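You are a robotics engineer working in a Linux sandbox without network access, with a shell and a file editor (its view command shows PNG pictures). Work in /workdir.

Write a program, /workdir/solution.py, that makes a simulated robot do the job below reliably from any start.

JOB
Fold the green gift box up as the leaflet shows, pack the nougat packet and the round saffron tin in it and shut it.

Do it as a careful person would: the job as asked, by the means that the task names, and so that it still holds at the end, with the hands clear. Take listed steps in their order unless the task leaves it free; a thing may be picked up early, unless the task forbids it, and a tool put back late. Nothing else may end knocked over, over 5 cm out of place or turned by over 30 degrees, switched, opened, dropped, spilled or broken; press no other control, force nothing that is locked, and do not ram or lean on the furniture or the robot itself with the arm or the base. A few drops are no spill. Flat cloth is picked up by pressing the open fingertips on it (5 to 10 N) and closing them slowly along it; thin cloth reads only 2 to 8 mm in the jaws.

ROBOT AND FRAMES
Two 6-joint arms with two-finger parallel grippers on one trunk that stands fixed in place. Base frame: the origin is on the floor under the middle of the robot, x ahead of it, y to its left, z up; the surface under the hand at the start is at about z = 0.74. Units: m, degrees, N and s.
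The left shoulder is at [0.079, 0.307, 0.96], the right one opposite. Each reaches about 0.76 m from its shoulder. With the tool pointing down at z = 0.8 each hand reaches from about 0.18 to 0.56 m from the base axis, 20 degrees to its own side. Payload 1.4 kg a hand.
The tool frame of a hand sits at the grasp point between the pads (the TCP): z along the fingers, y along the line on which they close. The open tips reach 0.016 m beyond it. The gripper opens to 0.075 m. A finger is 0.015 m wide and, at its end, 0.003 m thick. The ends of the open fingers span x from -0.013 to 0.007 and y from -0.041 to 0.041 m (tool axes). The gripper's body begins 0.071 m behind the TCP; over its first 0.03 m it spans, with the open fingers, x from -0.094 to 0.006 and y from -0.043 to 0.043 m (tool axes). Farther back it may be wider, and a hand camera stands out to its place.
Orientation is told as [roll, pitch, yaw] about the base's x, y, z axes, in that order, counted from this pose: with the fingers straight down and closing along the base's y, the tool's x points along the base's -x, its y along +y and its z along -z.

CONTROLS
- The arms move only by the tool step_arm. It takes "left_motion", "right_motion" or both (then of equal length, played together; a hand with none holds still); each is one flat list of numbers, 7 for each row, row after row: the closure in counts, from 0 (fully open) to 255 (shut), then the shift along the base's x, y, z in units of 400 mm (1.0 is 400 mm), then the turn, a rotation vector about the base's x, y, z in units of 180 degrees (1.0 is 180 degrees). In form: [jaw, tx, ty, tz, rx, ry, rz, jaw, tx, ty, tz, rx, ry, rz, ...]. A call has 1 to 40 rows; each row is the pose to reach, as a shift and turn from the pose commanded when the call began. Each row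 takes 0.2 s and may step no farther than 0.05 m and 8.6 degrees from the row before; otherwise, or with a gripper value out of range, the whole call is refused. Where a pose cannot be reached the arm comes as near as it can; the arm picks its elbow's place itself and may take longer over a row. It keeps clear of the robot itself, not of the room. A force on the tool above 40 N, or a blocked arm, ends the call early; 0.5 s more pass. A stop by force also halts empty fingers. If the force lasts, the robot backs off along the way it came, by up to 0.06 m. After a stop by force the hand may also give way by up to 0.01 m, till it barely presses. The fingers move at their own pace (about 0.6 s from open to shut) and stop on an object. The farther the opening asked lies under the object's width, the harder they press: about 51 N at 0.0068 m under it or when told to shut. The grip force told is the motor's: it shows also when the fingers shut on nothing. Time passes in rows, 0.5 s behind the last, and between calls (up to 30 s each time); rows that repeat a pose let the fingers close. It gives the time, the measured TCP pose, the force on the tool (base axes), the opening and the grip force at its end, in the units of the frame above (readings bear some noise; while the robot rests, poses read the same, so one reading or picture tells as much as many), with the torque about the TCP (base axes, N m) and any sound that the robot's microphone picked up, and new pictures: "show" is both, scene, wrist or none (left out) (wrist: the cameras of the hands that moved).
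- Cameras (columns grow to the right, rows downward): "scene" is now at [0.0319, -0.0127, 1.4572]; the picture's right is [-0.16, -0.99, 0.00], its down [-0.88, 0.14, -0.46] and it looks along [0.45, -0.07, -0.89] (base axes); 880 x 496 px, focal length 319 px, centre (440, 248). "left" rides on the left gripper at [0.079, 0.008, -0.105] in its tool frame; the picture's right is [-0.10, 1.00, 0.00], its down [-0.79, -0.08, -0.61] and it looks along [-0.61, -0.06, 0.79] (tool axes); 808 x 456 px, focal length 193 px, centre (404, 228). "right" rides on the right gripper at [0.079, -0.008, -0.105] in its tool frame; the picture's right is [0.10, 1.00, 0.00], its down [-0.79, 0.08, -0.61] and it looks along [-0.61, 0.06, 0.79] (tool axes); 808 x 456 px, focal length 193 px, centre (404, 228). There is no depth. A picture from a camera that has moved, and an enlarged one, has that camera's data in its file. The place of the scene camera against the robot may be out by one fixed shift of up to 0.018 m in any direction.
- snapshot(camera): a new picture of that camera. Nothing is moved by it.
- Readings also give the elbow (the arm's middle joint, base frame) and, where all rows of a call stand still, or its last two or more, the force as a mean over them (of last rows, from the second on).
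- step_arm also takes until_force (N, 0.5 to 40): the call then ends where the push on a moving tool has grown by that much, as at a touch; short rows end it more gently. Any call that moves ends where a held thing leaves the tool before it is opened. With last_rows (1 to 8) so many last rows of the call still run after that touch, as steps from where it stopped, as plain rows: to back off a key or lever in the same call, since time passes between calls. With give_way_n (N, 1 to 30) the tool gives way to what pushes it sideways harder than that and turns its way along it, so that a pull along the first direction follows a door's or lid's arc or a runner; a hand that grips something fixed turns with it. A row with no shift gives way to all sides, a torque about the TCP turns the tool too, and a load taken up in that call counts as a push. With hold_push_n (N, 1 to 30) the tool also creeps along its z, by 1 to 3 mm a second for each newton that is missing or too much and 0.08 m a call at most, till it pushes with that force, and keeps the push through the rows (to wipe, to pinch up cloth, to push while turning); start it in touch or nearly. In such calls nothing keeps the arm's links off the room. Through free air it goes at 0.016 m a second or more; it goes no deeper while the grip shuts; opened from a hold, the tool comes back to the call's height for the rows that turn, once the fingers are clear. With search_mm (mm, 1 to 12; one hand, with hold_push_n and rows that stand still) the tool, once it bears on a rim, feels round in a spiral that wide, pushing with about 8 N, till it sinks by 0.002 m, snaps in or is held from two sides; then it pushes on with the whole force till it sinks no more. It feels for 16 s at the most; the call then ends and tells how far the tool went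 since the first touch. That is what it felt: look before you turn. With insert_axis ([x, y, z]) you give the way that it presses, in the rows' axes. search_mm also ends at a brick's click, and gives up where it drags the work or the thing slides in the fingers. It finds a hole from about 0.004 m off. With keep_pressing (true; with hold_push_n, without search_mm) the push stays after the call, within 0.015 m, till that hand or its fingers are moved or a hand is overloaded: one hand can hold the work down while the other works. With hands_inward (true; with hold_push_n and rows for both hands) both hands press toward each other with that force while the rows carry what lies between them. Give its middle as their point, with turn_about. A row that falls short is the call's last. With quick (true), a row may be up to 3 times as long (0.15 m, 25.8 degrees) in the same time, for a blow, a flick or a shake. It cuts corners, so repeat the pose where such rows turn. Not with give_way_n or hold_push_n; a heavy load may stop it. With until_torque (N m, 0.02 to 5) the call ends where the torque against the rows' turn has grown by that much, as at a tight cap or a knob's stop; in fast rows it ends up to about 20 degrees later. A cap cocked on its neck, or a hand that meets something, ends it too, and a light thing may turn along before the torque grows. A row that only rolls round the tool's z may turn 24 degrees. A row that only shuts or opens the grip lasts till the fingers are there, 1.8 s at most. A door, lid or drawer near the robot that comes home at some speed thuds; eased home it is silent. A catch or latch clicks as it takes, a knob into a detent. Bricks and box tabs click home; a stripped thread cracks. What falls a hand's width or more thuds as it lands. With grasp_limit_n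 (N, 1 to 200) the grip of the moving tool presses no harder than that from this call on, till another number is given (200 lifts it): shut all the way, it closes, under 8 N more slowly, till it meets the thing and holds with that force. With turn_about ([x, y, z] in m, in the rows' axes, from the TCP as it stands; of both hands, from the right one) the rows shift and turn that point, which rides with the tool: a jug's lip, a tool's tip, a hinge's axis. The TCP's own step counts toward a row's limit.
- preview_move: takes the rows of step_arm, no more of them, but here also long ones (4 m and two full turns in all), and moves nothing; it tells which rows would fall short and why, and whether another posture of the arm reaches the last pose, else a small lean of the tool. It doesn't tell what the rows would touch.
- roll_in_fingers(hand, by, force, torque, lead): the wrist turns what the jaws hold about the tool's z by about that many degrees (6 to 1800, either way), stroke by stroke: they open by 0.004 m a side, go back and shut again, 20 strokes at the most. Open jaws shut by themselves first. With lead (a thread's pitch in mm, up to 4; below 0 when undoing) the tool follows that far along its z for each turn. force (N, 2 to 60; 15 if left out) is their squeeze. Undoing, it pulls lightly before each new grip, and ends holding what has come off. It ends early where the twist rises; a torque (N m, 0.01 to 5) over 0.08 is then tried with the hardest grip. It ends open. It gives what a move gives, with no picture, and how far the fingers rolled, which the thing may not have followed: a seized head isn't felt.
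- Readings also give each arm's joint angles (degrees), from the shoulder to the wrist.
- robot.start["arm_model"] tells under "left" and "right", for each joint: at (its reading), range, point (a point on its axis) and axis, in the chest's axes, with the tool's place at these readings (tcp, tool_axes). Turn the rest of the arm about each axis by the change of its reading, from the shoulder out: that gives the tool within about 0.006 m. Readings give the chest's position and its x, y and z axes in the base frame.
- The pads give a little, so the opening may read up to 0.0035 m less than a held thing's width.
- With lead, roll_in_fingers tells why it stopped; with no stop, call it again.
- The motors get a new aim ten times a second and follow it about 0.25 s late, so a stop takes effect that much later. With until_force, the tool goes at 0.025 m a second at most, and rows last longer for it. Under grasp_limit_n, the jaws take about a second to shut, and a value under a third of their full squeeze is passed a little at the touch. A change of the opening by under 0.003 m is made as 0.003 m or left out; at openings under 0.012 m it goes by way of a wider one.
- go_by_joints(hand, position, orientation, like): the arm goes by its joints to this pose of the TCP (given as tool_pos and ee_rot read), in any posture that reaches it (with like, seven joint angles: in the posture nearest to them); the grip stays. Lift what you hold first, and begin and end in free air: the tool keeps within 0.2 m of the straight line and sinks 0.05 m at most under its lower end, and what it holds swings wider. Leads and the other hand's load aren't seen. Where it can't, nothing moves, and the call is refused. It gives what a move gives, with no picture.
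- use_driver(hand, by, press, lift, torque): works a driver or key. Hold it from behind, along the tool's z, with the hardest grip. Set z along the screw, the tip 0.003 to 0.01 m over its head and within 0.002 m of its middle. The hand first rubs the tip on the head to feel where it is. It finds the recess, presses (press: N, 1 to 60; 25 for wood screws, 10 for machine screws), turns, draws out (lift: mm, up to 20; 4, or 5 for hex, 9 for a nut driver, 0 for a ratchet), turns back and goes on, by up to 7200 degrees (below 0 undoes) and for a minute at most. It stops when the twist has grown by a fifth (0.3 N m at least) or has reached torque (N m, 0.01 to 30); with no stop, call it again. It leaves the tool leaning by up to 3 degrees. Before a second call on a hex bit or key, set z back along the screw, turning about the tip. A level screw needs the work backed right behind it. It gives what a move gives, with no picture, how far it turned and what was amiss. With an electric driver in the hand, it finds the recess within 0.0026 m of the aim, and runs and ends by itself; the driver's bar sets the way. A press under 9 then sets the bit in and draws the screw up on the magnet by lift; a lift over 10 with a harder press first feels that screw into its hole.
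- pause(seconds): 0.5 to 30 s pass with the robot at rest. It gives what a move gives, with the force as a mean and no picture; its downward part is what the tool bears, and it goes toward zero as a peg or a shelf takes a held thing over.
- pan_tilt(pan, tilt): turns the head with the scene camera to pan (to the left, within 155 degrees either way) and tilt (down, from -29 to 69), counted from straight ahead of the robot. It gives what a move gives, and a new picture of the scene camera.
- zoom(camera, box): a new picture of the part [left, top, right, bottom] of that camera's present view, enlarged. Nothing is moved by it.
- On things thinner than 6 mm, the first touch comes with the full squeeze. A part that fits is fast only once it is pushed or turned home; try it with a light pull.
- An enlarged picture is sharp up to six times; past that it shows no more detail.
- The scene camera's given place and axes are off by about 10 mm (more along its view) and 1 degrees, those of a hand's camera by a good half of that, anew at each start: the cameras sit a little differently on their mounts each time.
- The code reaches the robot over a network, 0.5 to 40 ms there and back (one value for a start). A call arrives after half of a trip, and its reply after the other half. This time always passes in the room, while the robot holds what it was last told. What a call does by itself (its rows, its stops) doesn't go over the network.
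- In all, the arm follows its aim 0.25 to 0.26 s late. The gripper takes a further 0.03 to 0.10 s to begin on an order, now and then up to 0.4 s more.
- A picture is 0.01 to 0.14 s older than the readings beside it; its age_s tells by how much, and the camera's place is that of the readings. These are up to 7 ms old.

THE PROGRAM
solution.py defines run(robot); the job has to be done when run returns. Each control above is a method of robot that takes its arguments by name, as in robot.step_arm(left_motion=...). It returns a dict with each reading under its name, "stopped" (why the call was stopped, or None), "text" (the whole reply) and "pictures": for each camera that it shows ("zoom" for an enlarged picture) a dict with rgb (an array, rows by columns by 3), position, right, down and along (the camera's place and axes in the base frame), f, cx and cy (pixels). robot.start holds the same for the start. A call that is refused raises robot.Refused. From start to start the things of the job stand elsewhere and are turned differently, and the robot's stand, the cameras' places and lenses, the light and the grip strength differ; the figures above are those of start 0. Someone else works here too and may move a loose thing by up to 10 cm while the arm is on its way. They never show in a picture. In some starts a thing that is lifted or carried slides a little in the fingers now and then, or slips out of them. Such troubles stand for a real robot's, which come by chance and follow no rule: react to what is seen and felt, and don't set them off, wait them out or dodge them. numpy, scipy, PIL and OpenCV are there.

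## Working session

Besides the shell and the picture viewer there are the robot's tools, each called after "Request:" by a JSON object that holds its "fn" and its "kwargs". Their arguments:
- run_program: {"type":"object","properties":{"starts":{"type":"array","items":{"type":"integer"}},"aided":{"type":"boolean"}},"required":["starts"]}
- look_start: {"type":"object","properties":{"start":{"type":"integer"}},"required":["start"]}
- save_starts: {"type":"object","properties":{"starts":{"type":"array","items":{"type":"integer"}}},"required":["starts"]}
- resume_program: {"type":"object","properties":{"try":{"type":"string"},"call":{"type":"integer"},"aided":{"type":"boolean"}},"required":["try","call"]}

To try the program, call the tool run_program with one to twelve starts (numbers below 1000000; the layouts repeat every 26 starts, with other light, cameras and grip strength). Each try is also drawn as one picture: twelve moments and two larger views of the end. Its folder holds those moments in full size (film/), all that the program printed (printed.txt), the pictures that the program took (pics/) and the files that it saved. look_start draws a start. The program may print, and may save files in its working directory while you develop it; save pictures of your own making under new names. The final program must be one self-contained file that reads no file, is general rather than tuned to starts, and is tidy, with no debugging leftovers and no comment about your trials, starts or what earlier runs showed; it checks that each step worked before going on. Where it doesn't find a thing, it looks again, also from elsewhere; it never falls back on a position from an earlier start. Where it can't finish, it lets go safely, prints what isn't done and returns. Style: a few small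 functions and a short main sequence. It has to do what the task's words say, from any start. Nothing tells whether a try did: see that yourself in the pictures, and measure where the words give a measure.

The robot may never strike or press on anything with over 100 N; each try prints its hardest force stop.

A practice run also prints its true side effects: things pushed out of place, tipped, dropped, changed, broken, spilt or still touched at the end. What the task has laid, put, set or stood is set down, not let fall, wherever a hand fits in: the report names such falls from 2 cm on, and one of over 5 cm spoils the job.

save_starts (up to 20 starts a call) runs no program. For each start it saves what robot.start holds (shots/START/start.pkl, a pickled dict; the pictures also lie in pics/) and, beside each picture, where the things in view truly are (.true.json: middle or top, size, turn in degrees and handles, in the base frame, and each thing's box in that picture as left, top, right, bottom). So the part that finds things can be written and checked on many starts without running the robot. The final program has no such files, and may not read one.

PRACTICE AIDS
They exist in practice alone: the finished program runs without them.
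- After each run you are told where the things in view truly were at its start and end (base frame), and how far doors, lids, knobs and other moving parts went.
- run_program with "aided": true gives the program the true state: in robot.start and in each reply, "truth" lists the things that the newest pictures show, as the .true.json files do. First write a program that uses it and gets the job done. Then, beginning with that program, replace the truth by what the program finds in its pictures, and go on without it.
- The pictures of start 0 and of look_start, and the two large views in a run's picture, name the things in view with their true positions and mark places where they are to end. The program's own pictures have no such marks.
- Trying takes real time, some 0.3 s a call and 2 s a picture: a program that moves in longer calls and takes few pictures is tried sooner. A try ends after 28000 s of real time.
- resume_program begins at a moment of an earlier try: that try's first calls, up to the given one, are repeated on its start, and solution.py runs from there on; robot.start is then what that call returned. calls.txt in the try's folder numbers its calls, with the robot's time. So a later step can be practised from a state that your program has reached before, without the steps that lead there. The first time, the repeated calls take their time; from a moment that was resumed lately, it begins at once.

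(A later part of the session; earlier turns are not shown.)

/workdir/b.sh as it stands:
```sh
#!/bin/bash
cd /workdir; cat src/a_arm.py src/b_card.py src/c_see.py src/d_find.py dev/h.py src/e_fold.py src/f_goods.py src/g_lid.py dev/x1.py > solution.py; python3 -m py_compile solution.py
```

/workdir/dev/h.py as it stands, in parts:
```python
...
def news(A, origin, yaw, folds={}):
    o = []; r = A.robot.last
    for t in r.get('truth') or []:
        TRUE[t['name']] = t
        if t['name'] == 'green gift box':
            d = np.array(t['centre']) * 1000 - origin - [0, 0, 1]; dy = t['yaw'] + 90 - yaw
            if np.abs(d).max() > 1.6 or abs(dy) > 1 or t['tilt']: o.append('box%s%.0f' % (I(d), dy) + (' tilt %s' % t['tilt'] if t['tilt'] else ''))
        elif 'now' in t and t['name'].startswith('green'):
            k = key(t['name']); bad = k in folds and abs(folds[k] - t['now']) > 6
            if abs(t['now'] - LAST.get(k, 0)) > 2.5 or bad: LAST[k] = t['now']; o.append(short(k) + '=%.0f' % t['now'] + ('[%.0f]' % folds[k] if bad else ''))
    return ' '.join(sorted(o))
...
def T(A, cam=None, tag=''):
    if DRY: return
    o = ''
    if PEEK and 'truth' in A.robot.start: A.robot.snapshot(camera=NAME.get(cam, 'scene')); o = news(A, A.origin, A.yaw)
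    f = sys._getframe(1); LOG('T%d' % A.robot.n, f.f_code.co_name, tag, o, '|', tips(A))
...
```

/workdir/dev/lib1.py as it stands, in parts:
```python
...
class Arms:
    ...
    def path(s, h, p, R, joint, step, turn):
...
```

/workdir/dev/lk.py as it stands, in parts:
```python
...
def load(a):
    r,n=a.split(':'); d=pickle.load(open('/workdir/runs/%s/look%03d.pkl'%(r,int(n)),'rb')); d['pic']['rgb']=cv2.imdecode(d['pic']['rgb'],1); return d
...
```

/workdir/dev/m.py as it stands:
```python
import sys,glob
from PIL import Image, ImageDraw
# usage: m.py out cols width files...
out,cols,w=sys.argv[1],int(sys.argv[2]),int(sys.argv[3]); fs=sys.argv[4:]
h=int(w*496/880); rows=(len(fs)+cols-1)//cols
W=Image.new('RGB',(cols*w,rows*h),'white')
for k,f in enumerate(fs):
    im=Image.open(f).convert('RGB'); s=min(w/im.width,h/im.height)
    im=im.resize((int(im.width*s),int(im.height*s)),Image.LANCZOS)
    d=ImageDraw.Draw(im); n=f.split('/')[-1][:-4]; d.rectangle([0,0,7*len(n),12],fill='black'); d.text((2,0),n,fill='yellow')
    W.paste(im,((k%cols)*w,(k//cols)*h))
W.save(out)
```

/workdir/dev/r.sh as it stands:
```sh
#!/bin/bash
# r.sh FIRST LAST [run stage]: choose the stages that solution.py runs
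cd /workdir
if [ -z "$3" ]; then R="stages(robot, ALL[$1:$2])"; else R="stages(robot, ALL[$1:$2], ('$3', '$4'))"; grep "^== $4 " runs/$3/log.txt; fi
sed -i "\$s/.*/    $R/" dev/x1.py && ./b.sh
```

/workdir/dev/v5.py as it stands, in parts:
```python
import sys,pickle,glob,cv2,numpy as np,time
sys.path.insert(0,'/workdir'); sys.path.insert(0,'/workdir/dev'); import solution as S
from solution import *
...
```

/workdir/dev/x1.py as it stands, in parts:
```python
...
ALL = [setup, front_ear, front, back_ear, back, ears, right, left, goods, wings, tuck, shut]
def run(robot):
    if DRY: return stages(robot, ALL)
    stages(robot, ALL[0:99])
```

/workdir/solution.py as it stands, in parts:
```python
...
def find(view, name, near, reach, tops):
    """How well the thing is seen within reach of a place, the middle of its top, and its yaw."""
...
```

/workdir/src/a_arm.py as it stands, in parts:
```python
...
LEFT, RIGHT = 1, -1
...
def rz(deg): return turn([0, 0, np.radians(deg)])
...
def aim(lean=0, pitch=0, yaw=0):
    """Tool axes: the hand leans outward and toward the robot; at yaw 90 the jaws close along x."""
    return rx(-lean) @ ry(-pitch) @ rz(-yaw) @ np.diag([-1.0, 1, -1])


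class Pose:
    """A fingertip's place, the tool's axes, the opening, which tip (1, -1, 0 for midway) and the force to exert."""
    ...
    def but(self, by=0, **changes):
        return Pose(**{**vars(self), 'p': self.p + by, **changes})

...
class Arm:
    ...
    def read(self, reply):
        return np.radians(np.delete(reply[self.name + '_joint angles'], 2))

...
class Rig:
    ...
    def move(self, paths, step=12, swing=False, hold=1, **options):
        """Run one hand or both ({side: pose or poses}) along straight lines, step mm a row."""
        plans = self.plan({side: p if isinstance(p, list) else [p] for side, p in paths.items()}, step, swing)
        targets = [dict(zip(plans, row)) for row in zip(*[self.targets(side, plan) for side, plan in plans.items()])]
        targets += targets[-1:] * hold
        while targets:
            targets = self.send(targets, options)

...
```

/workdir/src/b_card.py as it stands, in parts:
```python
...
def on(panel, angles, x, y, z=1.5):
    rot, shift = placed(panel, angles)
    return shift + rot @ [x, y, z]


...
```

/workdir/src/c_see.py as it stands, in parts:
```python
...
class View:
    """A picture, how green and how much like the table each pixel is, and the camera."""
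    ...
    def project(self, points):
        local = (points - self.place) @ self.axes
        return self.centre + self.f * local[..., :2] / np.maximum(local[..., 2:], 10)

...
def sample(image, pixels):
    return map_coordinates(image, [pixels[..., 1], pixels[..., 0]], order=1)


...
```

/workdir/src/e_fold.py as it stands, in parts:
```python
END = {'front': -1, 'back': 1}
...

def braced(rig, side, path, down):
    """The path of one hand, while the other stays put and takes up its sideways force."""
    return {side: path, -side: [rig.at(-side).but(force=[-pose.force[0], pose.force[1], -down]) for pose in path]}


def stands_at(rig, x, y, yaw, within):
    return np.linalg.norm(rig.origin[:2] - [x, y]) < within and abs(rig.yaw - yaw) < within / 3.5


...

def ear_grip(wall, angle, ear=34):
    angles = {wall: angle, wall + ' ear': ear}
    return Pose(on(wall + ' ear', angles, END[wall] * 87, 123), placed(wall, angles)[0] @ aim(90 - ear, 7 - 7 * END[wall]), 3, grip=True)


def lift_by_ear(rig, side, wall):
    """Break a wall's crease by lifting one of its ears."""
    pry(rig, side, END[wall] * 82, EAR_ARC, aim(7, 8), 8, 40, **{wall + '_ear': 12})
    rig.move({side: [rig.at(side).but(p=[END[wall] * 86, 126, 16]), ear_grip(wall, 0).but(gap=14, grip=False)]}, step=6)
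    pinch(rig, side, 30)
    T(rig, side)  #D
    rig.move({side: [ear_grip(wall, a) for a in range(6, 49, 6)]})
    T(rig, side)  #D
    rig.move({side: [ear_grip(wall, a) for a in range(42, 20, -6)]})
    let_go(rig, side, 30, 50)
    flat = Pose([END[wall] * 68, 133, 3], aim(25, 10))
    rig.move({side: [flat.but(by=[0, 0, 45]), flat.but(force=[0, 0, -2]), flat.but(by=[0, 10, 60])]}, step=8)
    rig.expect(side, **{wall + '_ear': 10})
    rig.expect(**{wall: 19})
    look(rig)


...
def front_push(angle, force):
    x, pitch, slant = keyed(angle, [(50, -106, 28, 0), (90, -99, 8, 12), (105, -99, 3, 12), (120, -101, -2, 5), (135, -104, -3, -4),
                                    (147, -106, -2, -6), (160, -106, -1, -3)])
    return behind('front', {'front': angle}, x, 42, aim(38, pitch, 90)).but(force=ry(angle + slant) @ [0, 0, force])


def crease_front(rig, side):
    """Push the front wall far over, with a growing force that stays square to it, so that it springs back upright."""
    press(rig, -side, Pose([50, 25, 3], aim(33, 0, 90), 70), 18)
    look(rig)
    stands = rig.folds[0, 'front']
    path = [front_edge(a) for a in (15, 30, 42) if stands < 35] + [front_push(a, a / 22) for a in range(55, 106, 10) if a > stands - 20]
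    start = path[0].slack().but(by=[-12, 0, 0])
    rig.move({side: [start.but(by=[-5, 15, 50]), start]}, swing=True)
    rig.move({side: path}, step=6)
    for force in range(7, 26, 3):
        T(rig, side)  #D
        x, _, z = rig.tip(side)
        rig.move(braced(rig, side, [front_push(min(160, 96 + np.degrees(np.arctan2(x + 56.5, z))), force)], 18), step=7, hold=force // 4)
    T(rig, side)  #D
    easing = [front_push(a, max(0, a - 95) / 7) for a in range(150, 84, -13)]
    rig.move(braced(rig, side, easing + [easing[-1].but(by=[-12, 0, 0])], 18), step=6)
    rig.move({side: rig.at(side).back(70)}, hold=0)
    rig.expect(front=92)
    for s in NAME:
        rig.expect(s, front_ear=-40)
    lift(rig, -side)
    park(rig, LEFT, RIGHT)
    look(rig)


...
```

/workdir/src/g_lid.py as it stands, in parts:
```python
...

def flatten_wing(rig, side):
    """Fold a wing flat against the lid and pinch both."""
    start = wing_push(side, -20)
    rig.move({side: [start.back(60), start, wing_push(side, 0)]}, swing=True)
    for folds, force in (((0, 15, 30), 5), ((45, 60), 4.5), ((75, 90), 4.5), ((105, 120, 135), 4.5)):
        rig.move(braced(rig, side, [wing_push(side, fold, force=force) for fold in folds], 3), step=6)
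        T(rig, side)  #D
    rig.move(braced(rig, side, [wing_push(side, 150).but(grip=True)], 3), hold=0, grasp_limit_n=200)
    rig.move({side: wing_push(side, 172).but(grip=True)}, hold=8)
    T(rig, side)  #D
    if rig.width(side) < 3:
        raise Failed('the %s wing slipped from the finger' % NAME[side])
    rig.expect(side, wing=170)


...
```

```bash
cd /workdir && python3 - <<'E'
p='src/e_fold.py'; s=open(p).read()
br=s[s.index("def braced"):s.index("def stands_at")]
s=s.replace(br,'')
s=s.replace("rig.move(braced(rig, side, [front_push(min(160, 96 + np.degrees(np.arctan2(x + 56.5, z))), force)], 18), step=7, hold=force // 4)","rig.move({side: front_push(min(160, 96 + np.degrees(np.arctan2(x + 56.5, z))), force)}, step=7, hold=force // 4)")
s=s.replace("rig.move(braced(rig, side, easing + [easing[-1].but(by=[-12, 0, 0])], 18), step=6)","rig.move({side: easing + [easing[-1].but(by=[-12, 0, 0])]}, step=6)")
s=s.replace("def ear_grip(wall, angle, ear=34):","def ear_grip(wall, angle, ear=42):")
s=s.replace("[END[wall] * 86, 126, 16]","[END[wall] * 86, 125, 19]")
open(p,'w').write(s)
p='src/g_lid.py'; s=open(p).read()
s=s.replace("def flatten_wing",br+"def flatten_wing"); open(p,'w').write(s)
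E
dev/r.sh 2 3 117_start15 front_ear; python3 dev/dry.py 345,130 2>&1 | grep -vE "square|flatten_wing|pinch:|let_go|lead"
```

```text
== front_ear 85 269s
[345.0, 130.0, 740.0]
   lift_by_ear:788<back_ear:1192 l inner/cam=2@11/12
   crease_back:831<back:1195 r table/cam=-4@26/38
   crease_back:835<back:1195 r*table/cam=1@4/26
   press:681<ears:1199 l*wing/f+=4@10/24
ok
```

Request:
{"fn": "resume_program", "kwargs": {"try": "117_start15", "call": 85, "aided": true}}

```text
start 15: the program ran to its end; ended at 291 s after 24 calls; force stops 0; side effects: none; picture: runs/118_start15/film.png
truly, at the start (base frame, m): green gift box middle [0.445, 0.15, 0.741], turned -90.0 degrees; nougat packet middle [0.539, -0.248, 0.756], turned 72.0 degrees; green gift box inside top [0.449, 0.15, 0.743], turned -90.0 degrees; round saffron tin middle [0.627, -0.277, 0.756], turned 72.0 degrees; green gift box left front ear middle [0.36, 0.265, 0.741], turned to -0.0 degrees (shut 90.0, open 0.0); green gift box left inner wall middle [0.445, 0.338, 0.741], turned to 0.0 degrees (shut 90.0, open 0.0); green gift box left wall top middle [0.445, 0.306, 0.741], turned to 0.0 degrees (shut 90.0, open 0.0); green gift box left outer wall middle [0.445, 0.273, 0.741], turned to -0.0 degrees (shut 90.0, open 0.0); green gift box front wall middle [0.359, 0.15, 0.741], turned to 0.0 degrees (shut 90.0, open 0.0); green gift box left back ear middle [0.53, 0.265, 0.741], turned to 0.0 degrees (shut 90.0, open 0.0); sweets board middle [0.584, -0.263, 0.744], turned 72.0 degrees
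truly, at the end (base frame, m): green gift box middle [0.404, 0.135, 0.742], turned -88.0 degrees; nougat packet middle [0.539, -0.248, 0.756], turned 72.0 degrees; green gift box inside top [0.408, 0.136, 0.743], turned -88.0 degrees; round saffron tin middle [0.627, -0.277, 0.756], turned 72.0 degrees; green gift box left inner wall middle [0.395, 0.323, 0.742], turned to 0.1 degrees (shut 90.0, open 0.0); green gift box left front ear middle [0.328, 0.24, 0.771], turned to -43.6 degrees (shut 90.0, open 0.0); green gift box left wall top middle [0.397, 0.291, 0.742], turned to -0.1 degrees (shut 90.0, open 0.0); green gift box right inner wall middle [0.412, -0.052, 0.742], turned to 0.1 degrees (shut 90.0, open 0.0); green gift box right front ear middle [0.337, 0.025, 0.771], turned to -43.6 degrees (shut 90.0, open 0.0); green gift box left outer wall middle [0.398, 0.258, 0.742], turned to 0.1 degrees (shut 90.0, open 0.0); green gift box right wall top middle [0.41, -0.02, 0.742], turned to 1.3 degrees (shut 90.0, open 0.0); green gift box right outer wall middle [0.409, 0.013, 0.742], turned to -0.0 degrees (shut 90.0, open 0.0); green gift box left back ear middle [0.483, 0.254, 0.742], turned to 0.6 degrees (shut 90.0, open 0.0); green gift box right back ear middle [0.493, 0.024, 0.742], turned to 0.2 degrees (shut 90.0, open 0.0); green gift box front wall middle [0.35, 0.133, 0.771], turned to 94.9 degrees (shut 90.0, open 0.0); sweets board middle [0.584, -0.263, 0.744], turned 72.0 degrees
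truly, parts that move: green gift box left front ear turns from 90 (shut) to 0 (open) degrees: -0 at the start, -78.9 to -0 on the way, -43.6 at the end; green gift box left inner wall turns from 90 (shut) to 0 (open) degrees: 0 at the start, 0 to 0.1 on the way, 0.1 at the end; green gift box left wall top turns from 90 (shut) to 0 (open) degrees: 0 at the start, -0.1 to 0 on the way, -0.1 at the end; green gift box left outer wall turns from 90 (shut) to 0 (open) degrees: -0 at the start, -0 to 0.1 on the way, 0.1 at the end; green gift box front wall turns from 90 (shut) to 0 (open) degrees: 0 at the start, 0 to 161.7 on the way, 94.9 at the end; green gift box left back ear turns from 90 (shut) to 0 (open) degrees: 0 at the start, 0 to 0.6 on the way, 0.6 at the end; green gift box right inner wall turns from 90 (shut) to 0 (open) degrees: 0 at the start, 0 to 0.1 on the way, 0.1 at the end; green gift box right wall top turns from 90 (shut) to 0 (open) degrees: 0 at the start, -0.1 to 1.3 on the way, 1.3 at the end
done
```

```bash
cd /workdir && cat runs/118_start15/log.txt
```

```text
L87 crease_front n319 moved(0,0)-0 FW=15 box(-9,1,0)-0 | l(-5,1,2) w70
T90 crease_front  FW=103 Rfe=8 box(-8,1,0)-0 | l(-6,1,2) w70 r(4,-6,3) w0
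T92 crease_front  FW=106 box(-8,1,1)-0 | l(-6,1,2) w70 r(3,-6,2) w0
T94 crease_front  FW=133 Rfe=0 box(-7,0,0)-0 | l(-5,1,2) w70 r(23,2,-2) w0
T96 crease_front  FW=143 Lfe=-17 Rfe=-19 box(-7,0,0)-0 | l(-5,1,2) w70 r(13,4,-3) w0
T98 crease_front  FW=150 Lfe=-39 Rfe=-39 box(-7,0,0)-0 | l(-5,1,2) w70 r(8,4,-4) w0
T100 crease_front  FW=161 Lfe=-76 Rfe=-76 box(-7,0,0)-0 | l(-5,1,2) w70 r(8,5,-7) w0
T102 crease_front  box(-7,0,0)-0 | l(-5,1,2) w70 r(6,5,-5) w0
T104 crease_front  box(-7,1,0)-0 | l(-5,1,2) w70 r(5,6,-5) w0
L109 crease_front n338 moved(2,-1)1 FW=95 Lfe=-44 Rfe=-44 box(-9,1,1)-1 | 
== front 109 66s
```

```bash
cd /workdir && sed -i 's/(105, -99, 3, 12), (120, -101, -2, 5), (135, -104, -3, -4),/(105, -98, 3, 16), (120, -98, -2, 14), (135, -103, -3, 0),/' src/e_fold.py && cp dev/x1.py dev/x1_main.py && python3 - <<'E'
p='dev/x1.py'; s=open(p).read()
s=s.replace("def run(robot):","""def exp(A):
    for f in (2, 4, 8, 14):
        p = Pose([-36, 0, 60], aim(10, 10, 90))
        A.move({LEFT: [p.but(by=[0, 0, 50]), p.but(by=[0, 0, 15])]}, swing=True)
        A.move({LEFT: [p, p.but(force=[0, 0, -f])]}, step=4, hold=3); T(A, LEFT, tag=f)
        A.move({LEFT: [p, p.but(by=[0, 0, 30])]}, step=4, hold=3); T(A, LEFT)
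        A.robot.pause(seconds=10); T(A, LEFT)
ALL.append(exp)
def run(robot):""")
open(p,'w').write(s)
p='dev/h.py'; s=open(p).read()
s=s.replace("abs(t['now'] - LAST.get(k, 0)) > 2.5 or bad","abs(t['now'] - LAST.get(k, 0)) > (0.7 if k[1] == 'lid' and t['now'] > 75 else 2.5) or bad")
open(p,'w').write(s)
E
dev/r.sh 12 13 117_start23 shut; P=runs/117_start23/pics; python3 dev/m.py /tmp/m.png 2 808 $(ls $P/*_left.png | tail -2) $(ls runs/114_start4/pics/*_left.png | tail -2)
```

```text
== shut 380 1301s
```

Request:
{"fn": "resume_program", "kwargs": {"try": "117_start23", "call": 380, "aided": true}}

```text
start 23: the program ran to its end; ended at 958 s after 28 calls; force stops 0; side effects: none; picture: runs/119_start23/film.png
truly, at the start (base frame, m): green gift box middle [0.395, 0.25, 0.741], turned -90.0 degrees; nougat packet middle [0.423, -0.114, 0.756], turned -77.0 degrees; green gift box inside top [0.399, 0.25, 0.743], turned -90.0 degrees; round saffron tin middle [0.332, -0.134, 0.756], turned -77.0 degrees; green gift box front wall middle [0.309, 0.25, 0.741], turned to 0.0 degrees (shut 90.0, open 0.0); green gift box right front ear middle [0.31, 0.135, 0.741], turned to -0.0 degrees (shut 90.0, open 0.0); green gift box left front ear middle [0.31, 0.365, 0.741], turned to -0.0 degrees (shut 90.0, open 0.0); green gift box right outer wall middle [0.395, 0.127, 0.741], turned to -0.0 degrees (shut 90.0, open 0.0); green gift box left outer wall middle [0.395, 0.373, 0.741], turned to -0.0 degrees (shut 90.0, open 0.0); green gift box right wall top middle [0.395, 0.094, 0.741], turned to 0.0 degrees (shut 90.0, open 0.0); green gift box back wall middle [0.481, 0.25, 0.741], turned to -0.0 degrees (shut 90.0, open 0.0); green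 gift box left wall top middle [0.395, 0.406, 0.741], turned to 0.0 degrees (shut 90.0, open 0.0); green gift box right back ear middle [0.48, 0.135, 0.741], turned to 0.0 degrees (shut 90.0, open 0.0); green gift box right inner wall middle [0.395, 0.062, 0.741], turned to 0.0 degrees (shut 90.0, open 0.0); green gift box left back ear middle [0.48, 0.365, 0.741], turned to 0.0 degrees (shut 90.0, open 0.0); green gift box left inner wall middle [0.395, 0.438, 0.741], turned to 0.0 degrees (shut 90.0, open 0.0)
truly, at the end (base frame, m): green gift box middle [0.388, 0.105, 0.741], turned -91.0 degrees; green gift box lid middle [0.391, 0.105, 0.807], turned to 84.4 degrees (shut 90.0, open 0.0); green gift box tuck flap middle [0.336, 0.107, 0.787], turned to 94.1 degrees (shut 90.0, open 0.0); green gift box front wall middle [0.332, 0.107, 0.771], turned to 89.4 degrees (shut 90.0, open 0.0); green gift box left lid wing middle [0.39, 0.185, 0.785], turned to 96.4 degrees (shut 90.0, open 0.0); green gift box left wall top middle [0.391, 0.196, 0.801], turned to 81.5 degrees (shut 90.0, open 0.0); green gift box right lid wing middle [0.386, 0.028, 0.786], turned to 103.3 degrees (shut 90.0, open 0.0); green gift box right wall top middle [0.386, 0.015, 0.801], turned to 80.4 degrees (shut 90.0, open 0.0); green gift box left front ear middle [0.359, 0.196, 0.77], turned to 89.5 degrees (shut 90.0, open 0.0); green gift box left inner wall middle [0.391, 0.192, 0.773], turned to 97.7 degrees (shut 90.0, open 0.0); green gift box right front ear middle [0.354, 0.016, 0.77], turned to 89.5 degrees (shut 90.0, open 0.0); green gift box right inner wall middle [0.386, 0.019, 0.773], turned to 98.8 degrees (shut 90.0, open 0.0); green gift box back wall middle [0.445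, 0.104, 0.771], turned to 89.1 degrees (shut 90.0, open 0.0); green gift box left outer wall middle [0.391, 0.199, 0.771], turned to 89.6 degrees (shut 90.0, open 0.0); green gift box right outer wall middle [0.386, 0.012, 0.771], turned to 89.6 degrees (shut 90.0, open 0.0); sweets board middle [0.376, -0.124, 0.744], turned -77.0 degrees
truly, parts that move: green gift box front wall turns from 90 (shut) to 0 (open) degrees: 0 at the start, 0 to 152.6 on the way, 89.4 at the end; green gift box right front ear turns from 90 (shut) to 0 (open) degrees: -0 at the start, -48.7 to 156.6 on the way, 89.5 at the end; green gift box left front ear turns from 90 (shut) to 0 (open) degrees: -0 at the start, -48.7 to 155 on the way, 89.5 at the end; green gift box right outer wall turns from 90 (shut) to 0 (open) degrees: -0 at the start, -0 to 90.4 on the way, 89.6 at the end; green gift box left outer wall turns from 90 (shut) to 0 (open) degrees: -0 at the start, -2.1 to 90.5 on the way, 89.6 at the end; green gift box right wall top turns from 90 (shut) to 0 (open) degrees: 0 at the start, -0.1 to 91.4 on the way, 80.4 at the end; green gift box back wall turns from 90 (shut) to 0 (open) degrees: -0 at the start, -0 to 162.3 on the way, 89.1 at the end; green gift box left wall top turns from 90 (shut) to 0 (open) degrees: 0 at the start, -0.1 to 98.7 on the way, 81.5 at the end
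done
```

View /tmp/m.png

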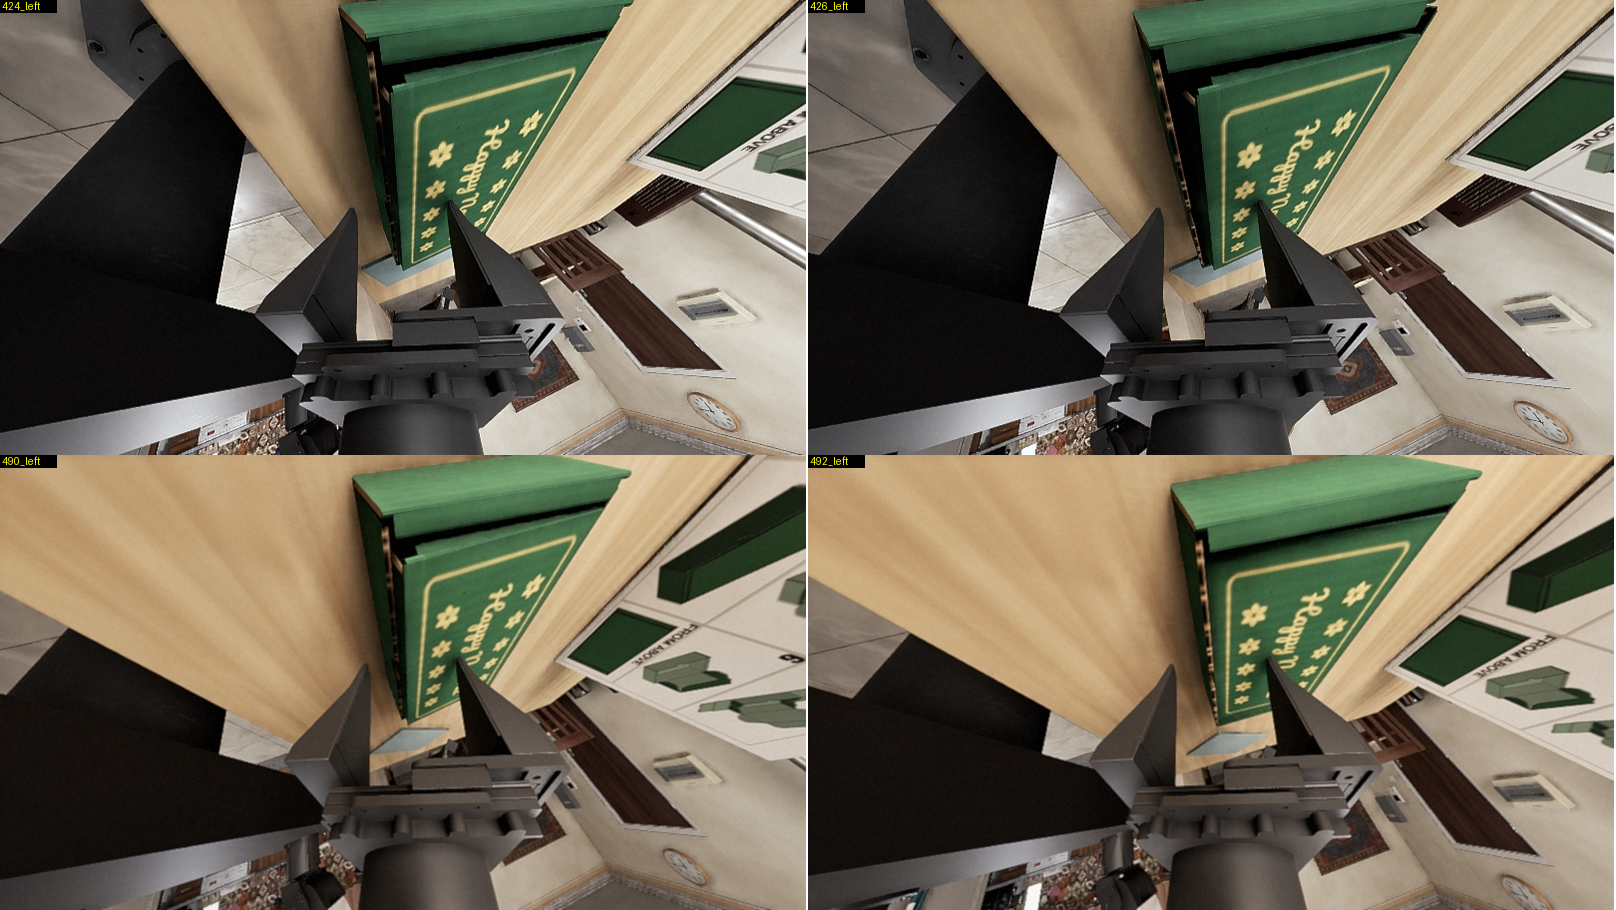

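```bash
cd /workdir && cat runs/119_start23/log.txt | head -5; cat > /tmp/g.py <<'E'
import sys; sys.path.insert(0,'/workdir/dev'); from lk import *
for a in sys.argv[1:]:
    d=load(a); v=S.View(d['pic'],d['cam']); o,y,f=d['after']; out=[]
    for n in (S.NOUGAT,S.TIN):
        sc,p,yaw=S.find(v,n,o,110,[S.TABLE+20]); out+=[n[:3],round(sc,2),(S.rz(-y)@(p-o))[:2].round(0),round(yaw-y)]
    tr={t['name']:np.array(t['centre'])*1000 for t in d['truth']}
    print(a,*out,[(k[:6],(tr[k]-tr['green gift box'])[:2].round()) for k in tr if 'green' not in k and 'board' not in k])
E
python3 /tmp/g.py 117_start23:318 117_start23:323 117_start23:339 117_start23:356 114_start4:382 114_start4:398 114_start4:415; sed -n '/== left/,$p' runs/112_start4/log.txt | grep -E "^S|^L"
```

```text
T383 exp 2 BW=88 FW=89 LID=86 Lfe=90 Liw=98 Low=90 Ltp=82 Lwg=96 Rfe=90 Rtp=80 Rwg=103 TK=92 box(-1,-7,0)-1 | l(-5,6,13) w0
T385 exp  LID=84 box(-1,-7,0)-1 | l(-2,4,-3) w0
T387 exp  Riw=99 box(-1,-7,0)-1 | l(-2,4,-3) w0
T390 exp 4 LID=87 box(-1,-7,0)-1 | l(-5,7,12) w0
T392 exp  LID=84 box(-1,-7,0)-1 | l(-1,5,-2) w0
S329 nou 1.33 (401,-326,762) 46 true-seen (-11,-2,3) -135.0 0
S330 nou 1.07 (392,-317,765) 46 true-seen (-2,-11,0) -135.0 0
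S331 nou 1.14 (392,-318,765) 46 true-seen (-2,-10,0) -135.0 0
S348 nou 1.31 (391,112,762) 2 true-seen (4,-8,-2) -179.0 0
S350 saf 1.23 (332,-261,762) 0 true-seen (-7,-1,3) -135.0 0
S351 saf 0.85 (323,-255,765) 0 true-seen (2,-7,0) -135.0 0
S352 saf 0.79 (327,-252,757) 0 true-seen (-2,-10,8) -135.0 0
S356 saf 1.24 (332,-261,762) 0 true-seen (-7,-1,3) -135.0 0
S357 saf 0.80 (323,-255,765) 0 true-seen (2,-7,0) -135.0 0
S358 saf 0.82 (323,-255,765) 0 true-seen (2,-7,0) -135.0 0
S375 saf 1.08 (388,55,762) 0 true-seen (2,-8,-2) -176.0 0
L377 goods n247 moved(6,-1)3 box(3,-8,0)-1 | 
L381 fold_wings n236 moved(-20,5)-5 LID=-12 Lwg=-8 box(2,-9,1)-2 | l(-4,1,-8) w33Traceback (most recent call last):
  File "/tmp/g.py", line 6, in <module>
    tr={t['name']:np.array(t['centre'])*1000 for t in d['truth']}
                           ~^^^^^^^^^^
KeyError: 'centre'
```

```bash
cd /workdir && sed -i "s/for t in d\['truth'\]}/for t in d['truth'] if 'centre' in t}/" /tmp/g.py && python3 /tmp/g.py 117_start23:318 117_start23:323 117_start23:339 117_start23:356 114_start4:382 114_start4:398 114_start4:415
```

```text
117_start23:318 nou 1.26 [-2. 25.] 1 saf 1.22 [  1. -37.] -1 [('nougat', array([-3., 25.])), ('round ', array([  0., -36.]))]
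117_start23:323 nou 1.12 [-1. 25.] 0 saf 1.19 [ -2. -37.] -2 [('nougat', array([-8., 25.])), ('round ', array([ -2., -36.]))]
117_start23:339 nou 1.05 [-9. 25.] 0 saf 1.29 [ -4. -37.] 0 [('nougat', array([-9., 25.])), ('round ', array([ -6., -37.]))]
117_start23:356 nou 0.93 [-9. 26.] -1 saf 1.27 [ -8. -37.] 3 [('nougat', array([-8., 26.])), ('round ', array([-12., -36.]))]
114_start4:382 nou 1.26 [ 8. 26.] 0 saf 1.08 [ -3. -36.] -2 [('nougat', array([ 8., 25.])), ('round ', array([ -2., -36.]))]
114_start4:398 nou 1.21 [ 6. 26.] -1 saf 1.15 [ -5. -36.] -1 [('nougat', array([ 7., 25.])), ('round ', array([ -6., -36.]))]
114_start4:415 nou 1.05 [ 6. 26.] 1 saf 1.2 [ -7. -35.] 3 [('nougat', array([ 7., 24.])), ('round ', array([-10., -36.]))]
```

```bash
cd /workdir && cp dev/x1_main.py dev/x1_old.py && cp -r src /tmp/src_119 && cat > /tmp/g.py <<'E'
import sys; sys.path.insert(0,'/workdir/dev'); from lk import *
for a,lid,bw in (('114_start4:439',91.5,90.9),('117_start23:380',84.1,91.3)):
    d=load(a); v=S.View(d['pic'],d['cam']); o,y,f=d['after']
    red,green=v.rgb[...,0],v.rgb[...,1]; hue=(red-green)/(green+red+12)
    def prof(xs,ys): 
        P=np.array([[S.on('lid',{'back':bw,'lid':lid},x,yy,0) for yy in ys] for x in xs]); return S.sample(hue,v.project(o+P@S.rz(y).T))
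    xs=np.arange(116,230,0.5); p=prof(xs,range(-50,51,5)).mean(1); print(a,[xs[i] for i in range(1,len(xs)-1) if p[i]>-0.08 and p[i]>=p[i-1] and p[i]>p[i+1]],{k:round(float(x),1) for k,x in f.items() if k[0]==0})
    ys=np.arange(-85,85,0.5); p=prof(range(135,205,5),ys).mean(0); print([ys[i] for i in range(1,len(ys)-1) if p[i]>-0.08 and p[i]>=p[i-1] and p[i]>p[i+1]])
E
python3 /tmp/g.py; cat b.sh; sed -n 1,60p dev/col.py
```

```text
114_start4:439 [np.float64(125.5), np.float64(140.5), np.float64(169.5), np.float64(202.5), np.float64(217.0), np.float64(228.5)] {(0, 'front'): 88.6, (0, 'back'): 90.7, (0, 'lid'): 91.4, (0, 'tuck'): 90.0}
[np.float64(-74.5), np.float64(73.5)]
117_start23:380 [np.float64(121.5), np.float64(135.5), np.float64(167.0), np.float64(196.5), np.float64(211.0)] {(0, 'front'): 136.1, (0, 'back'): 88.1, (0, 'lid'): 90.7, (0, 'tuck'): 84.1}
[np.float64(-72.5), np.float64(76.5)]
#!/bin/bash
cd /workdir; cat src/a_arm.py src/b_card.py src/c_see.py src/d_find.py dev/h.py src/e_fold.py src/f_goods.py src/g_lid.py dev/x1.py > solution.py; python3 -m py_compile solution.py
"""offline clearance of a hand (left-hand notation) to the card"""
import sys; sys.path.insert(0,'/workdir')
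import numpy as np, cv2, pickle
import solution as S
from solution import *
def box(x,y,z,d=7):
    g=np.stack(np.meshgrid(*[np.linspace(a,b,int((b-a)/d)+2) for a,b in (x,y,z)]),-1).reshape(-1,3)
    return g[(np.isin(g[:,0],x))|np.isin(g[:,1],y)|np.isin(g[:,2],z)]
th=np.radians(np.arange(0,360,15))
BODY=np.vstack([box((-94,6),(-47,47),(-101,-71)), np.vstack([np.c_[-44+33*np.cos(th),33*np.sin(th),np.full(len(th),z)] for z in range(-190,-100,8)])])
c=box((-22,22),(-22,22),(-22,5)); CAM=np.vstack([c@ry(-37.6).T+[79,0,-105], box((0,70),(-12,12),(-140,-125))])
def parts(p):
    tcp=p.p-p.axes@p.offset(); F=FINGER[::1]
    out={}
    for n,s in (('f+',1),('f-',-1)):
        f=F[F[:,1]*s>0]; fi=f.copy(); fi[:,1]=s*np.interp(-f[:,2],[0,25,68],[0,0,4])
        out[n]=np.vstack([f,fi])+[1.5,s*p.gap/2,16]
    out['body']=BODY; out['cam']=CAM
    return {k:tcp+v@p.axes.T for k,v in out.items()}
def poly_d(pts,poly):
    a=np.array(poly,float); b=np.roll(a,-1,0); d=b-a; L=(d*d).sum(1)+1e-9
    t=np.clip(((pts[:,None]-a)*d).sum(2)/L,0,1); dist=np.linalg.norm(pts[:,None]-a-t[...,None]*d,axis=2).min(1)
    y=pts[:,1,None]; cross=((a[:,1]>y)!=(b[:,1]>y))&(pts[:,0,None]<a[:,0]+(y-a[:,1])*d[:,0]/np.where(d[:,1]==0,1,d[:,1]))
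    return np.where(cross.sum(1)%2,0,dist)
def chk(p,ang,far=None,lim=6,skip=(),world=None):
    P=parts(p); res={}
    for k,v in P.items():
        z=(v if world is None else v@world[0].T+world[1])[:,2].min()
        if z<lim: res['table/'+k]=z
        for sgn,an in ((1,ang),(-1,far or ang)):
            for n in PANELS:
                if n in skip and k[0]=='f': continue
                r,s=placed(n,an); q=(v*[1,sgn,1]-s)@r; q=q[np.abs(q[:,2]-1.5)<lim+2]
                if len(q):
                    d=np.hypot(poly_d(q[:,:2],PANELS[n][3]),q[:,2]-1.5).min()-1.5
                    key=('~' if sgn<0 and n not in('floor','front','back','lid','tuck') else '')+n+'/'+k
                    if d<lim: res[key]=min(d,res.get(key,99))
    return ' '.join('%s:%.0f'%kv for kv in res.items())
class F_: start=pickle.load(open('/workdir/shots/0/start.pkl','rb'))
RIG=Rig(F_)
def room(side,poses,x=400,ys=(50,150,250),other=None):
    o=[]
    for y in ys:
        RIG.origin=np.array([x,y,740.])
        RIG.arms[-side].wanted=np.radians([-60,0,100,70,90,0]) if other is None else RIG.solve(-side,other,EASY_POSTURE)
        o.append(int(RIG.room({side:poses})))
    return o
def clear(p,ang,far=None,skip=(),cap=25,near=16):
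    """least clearance of the hand, leaving out skipped panels for the fingers and the table near the tips"""
    P=parts(p); best=cap
    for k,v in P.items():
        if k[0]=='f': v=v[::3]
        w=v[np.linalg.norm(v-p.p,axis=1)>near] if k[0]=='f' else v
        best=min(best,w[:,2].min())
        for sgn,an in ((1,ang),(-1,far or ang)):
            for n in PANELS:
                if n in skip and k[0]=='f' and sgn>0: continue
                r,s=placed(n,an); q=(w*[1,sgn,1]-s)@r; q=q[np.abs(q[:,2]-1.5)<best+1.5]
                if len(q): best=min(best,np.hypot(poly_d(q[:,:2],PANELS[n][3]),q[:,2]-1.5).min()-1.5)
    return best
```

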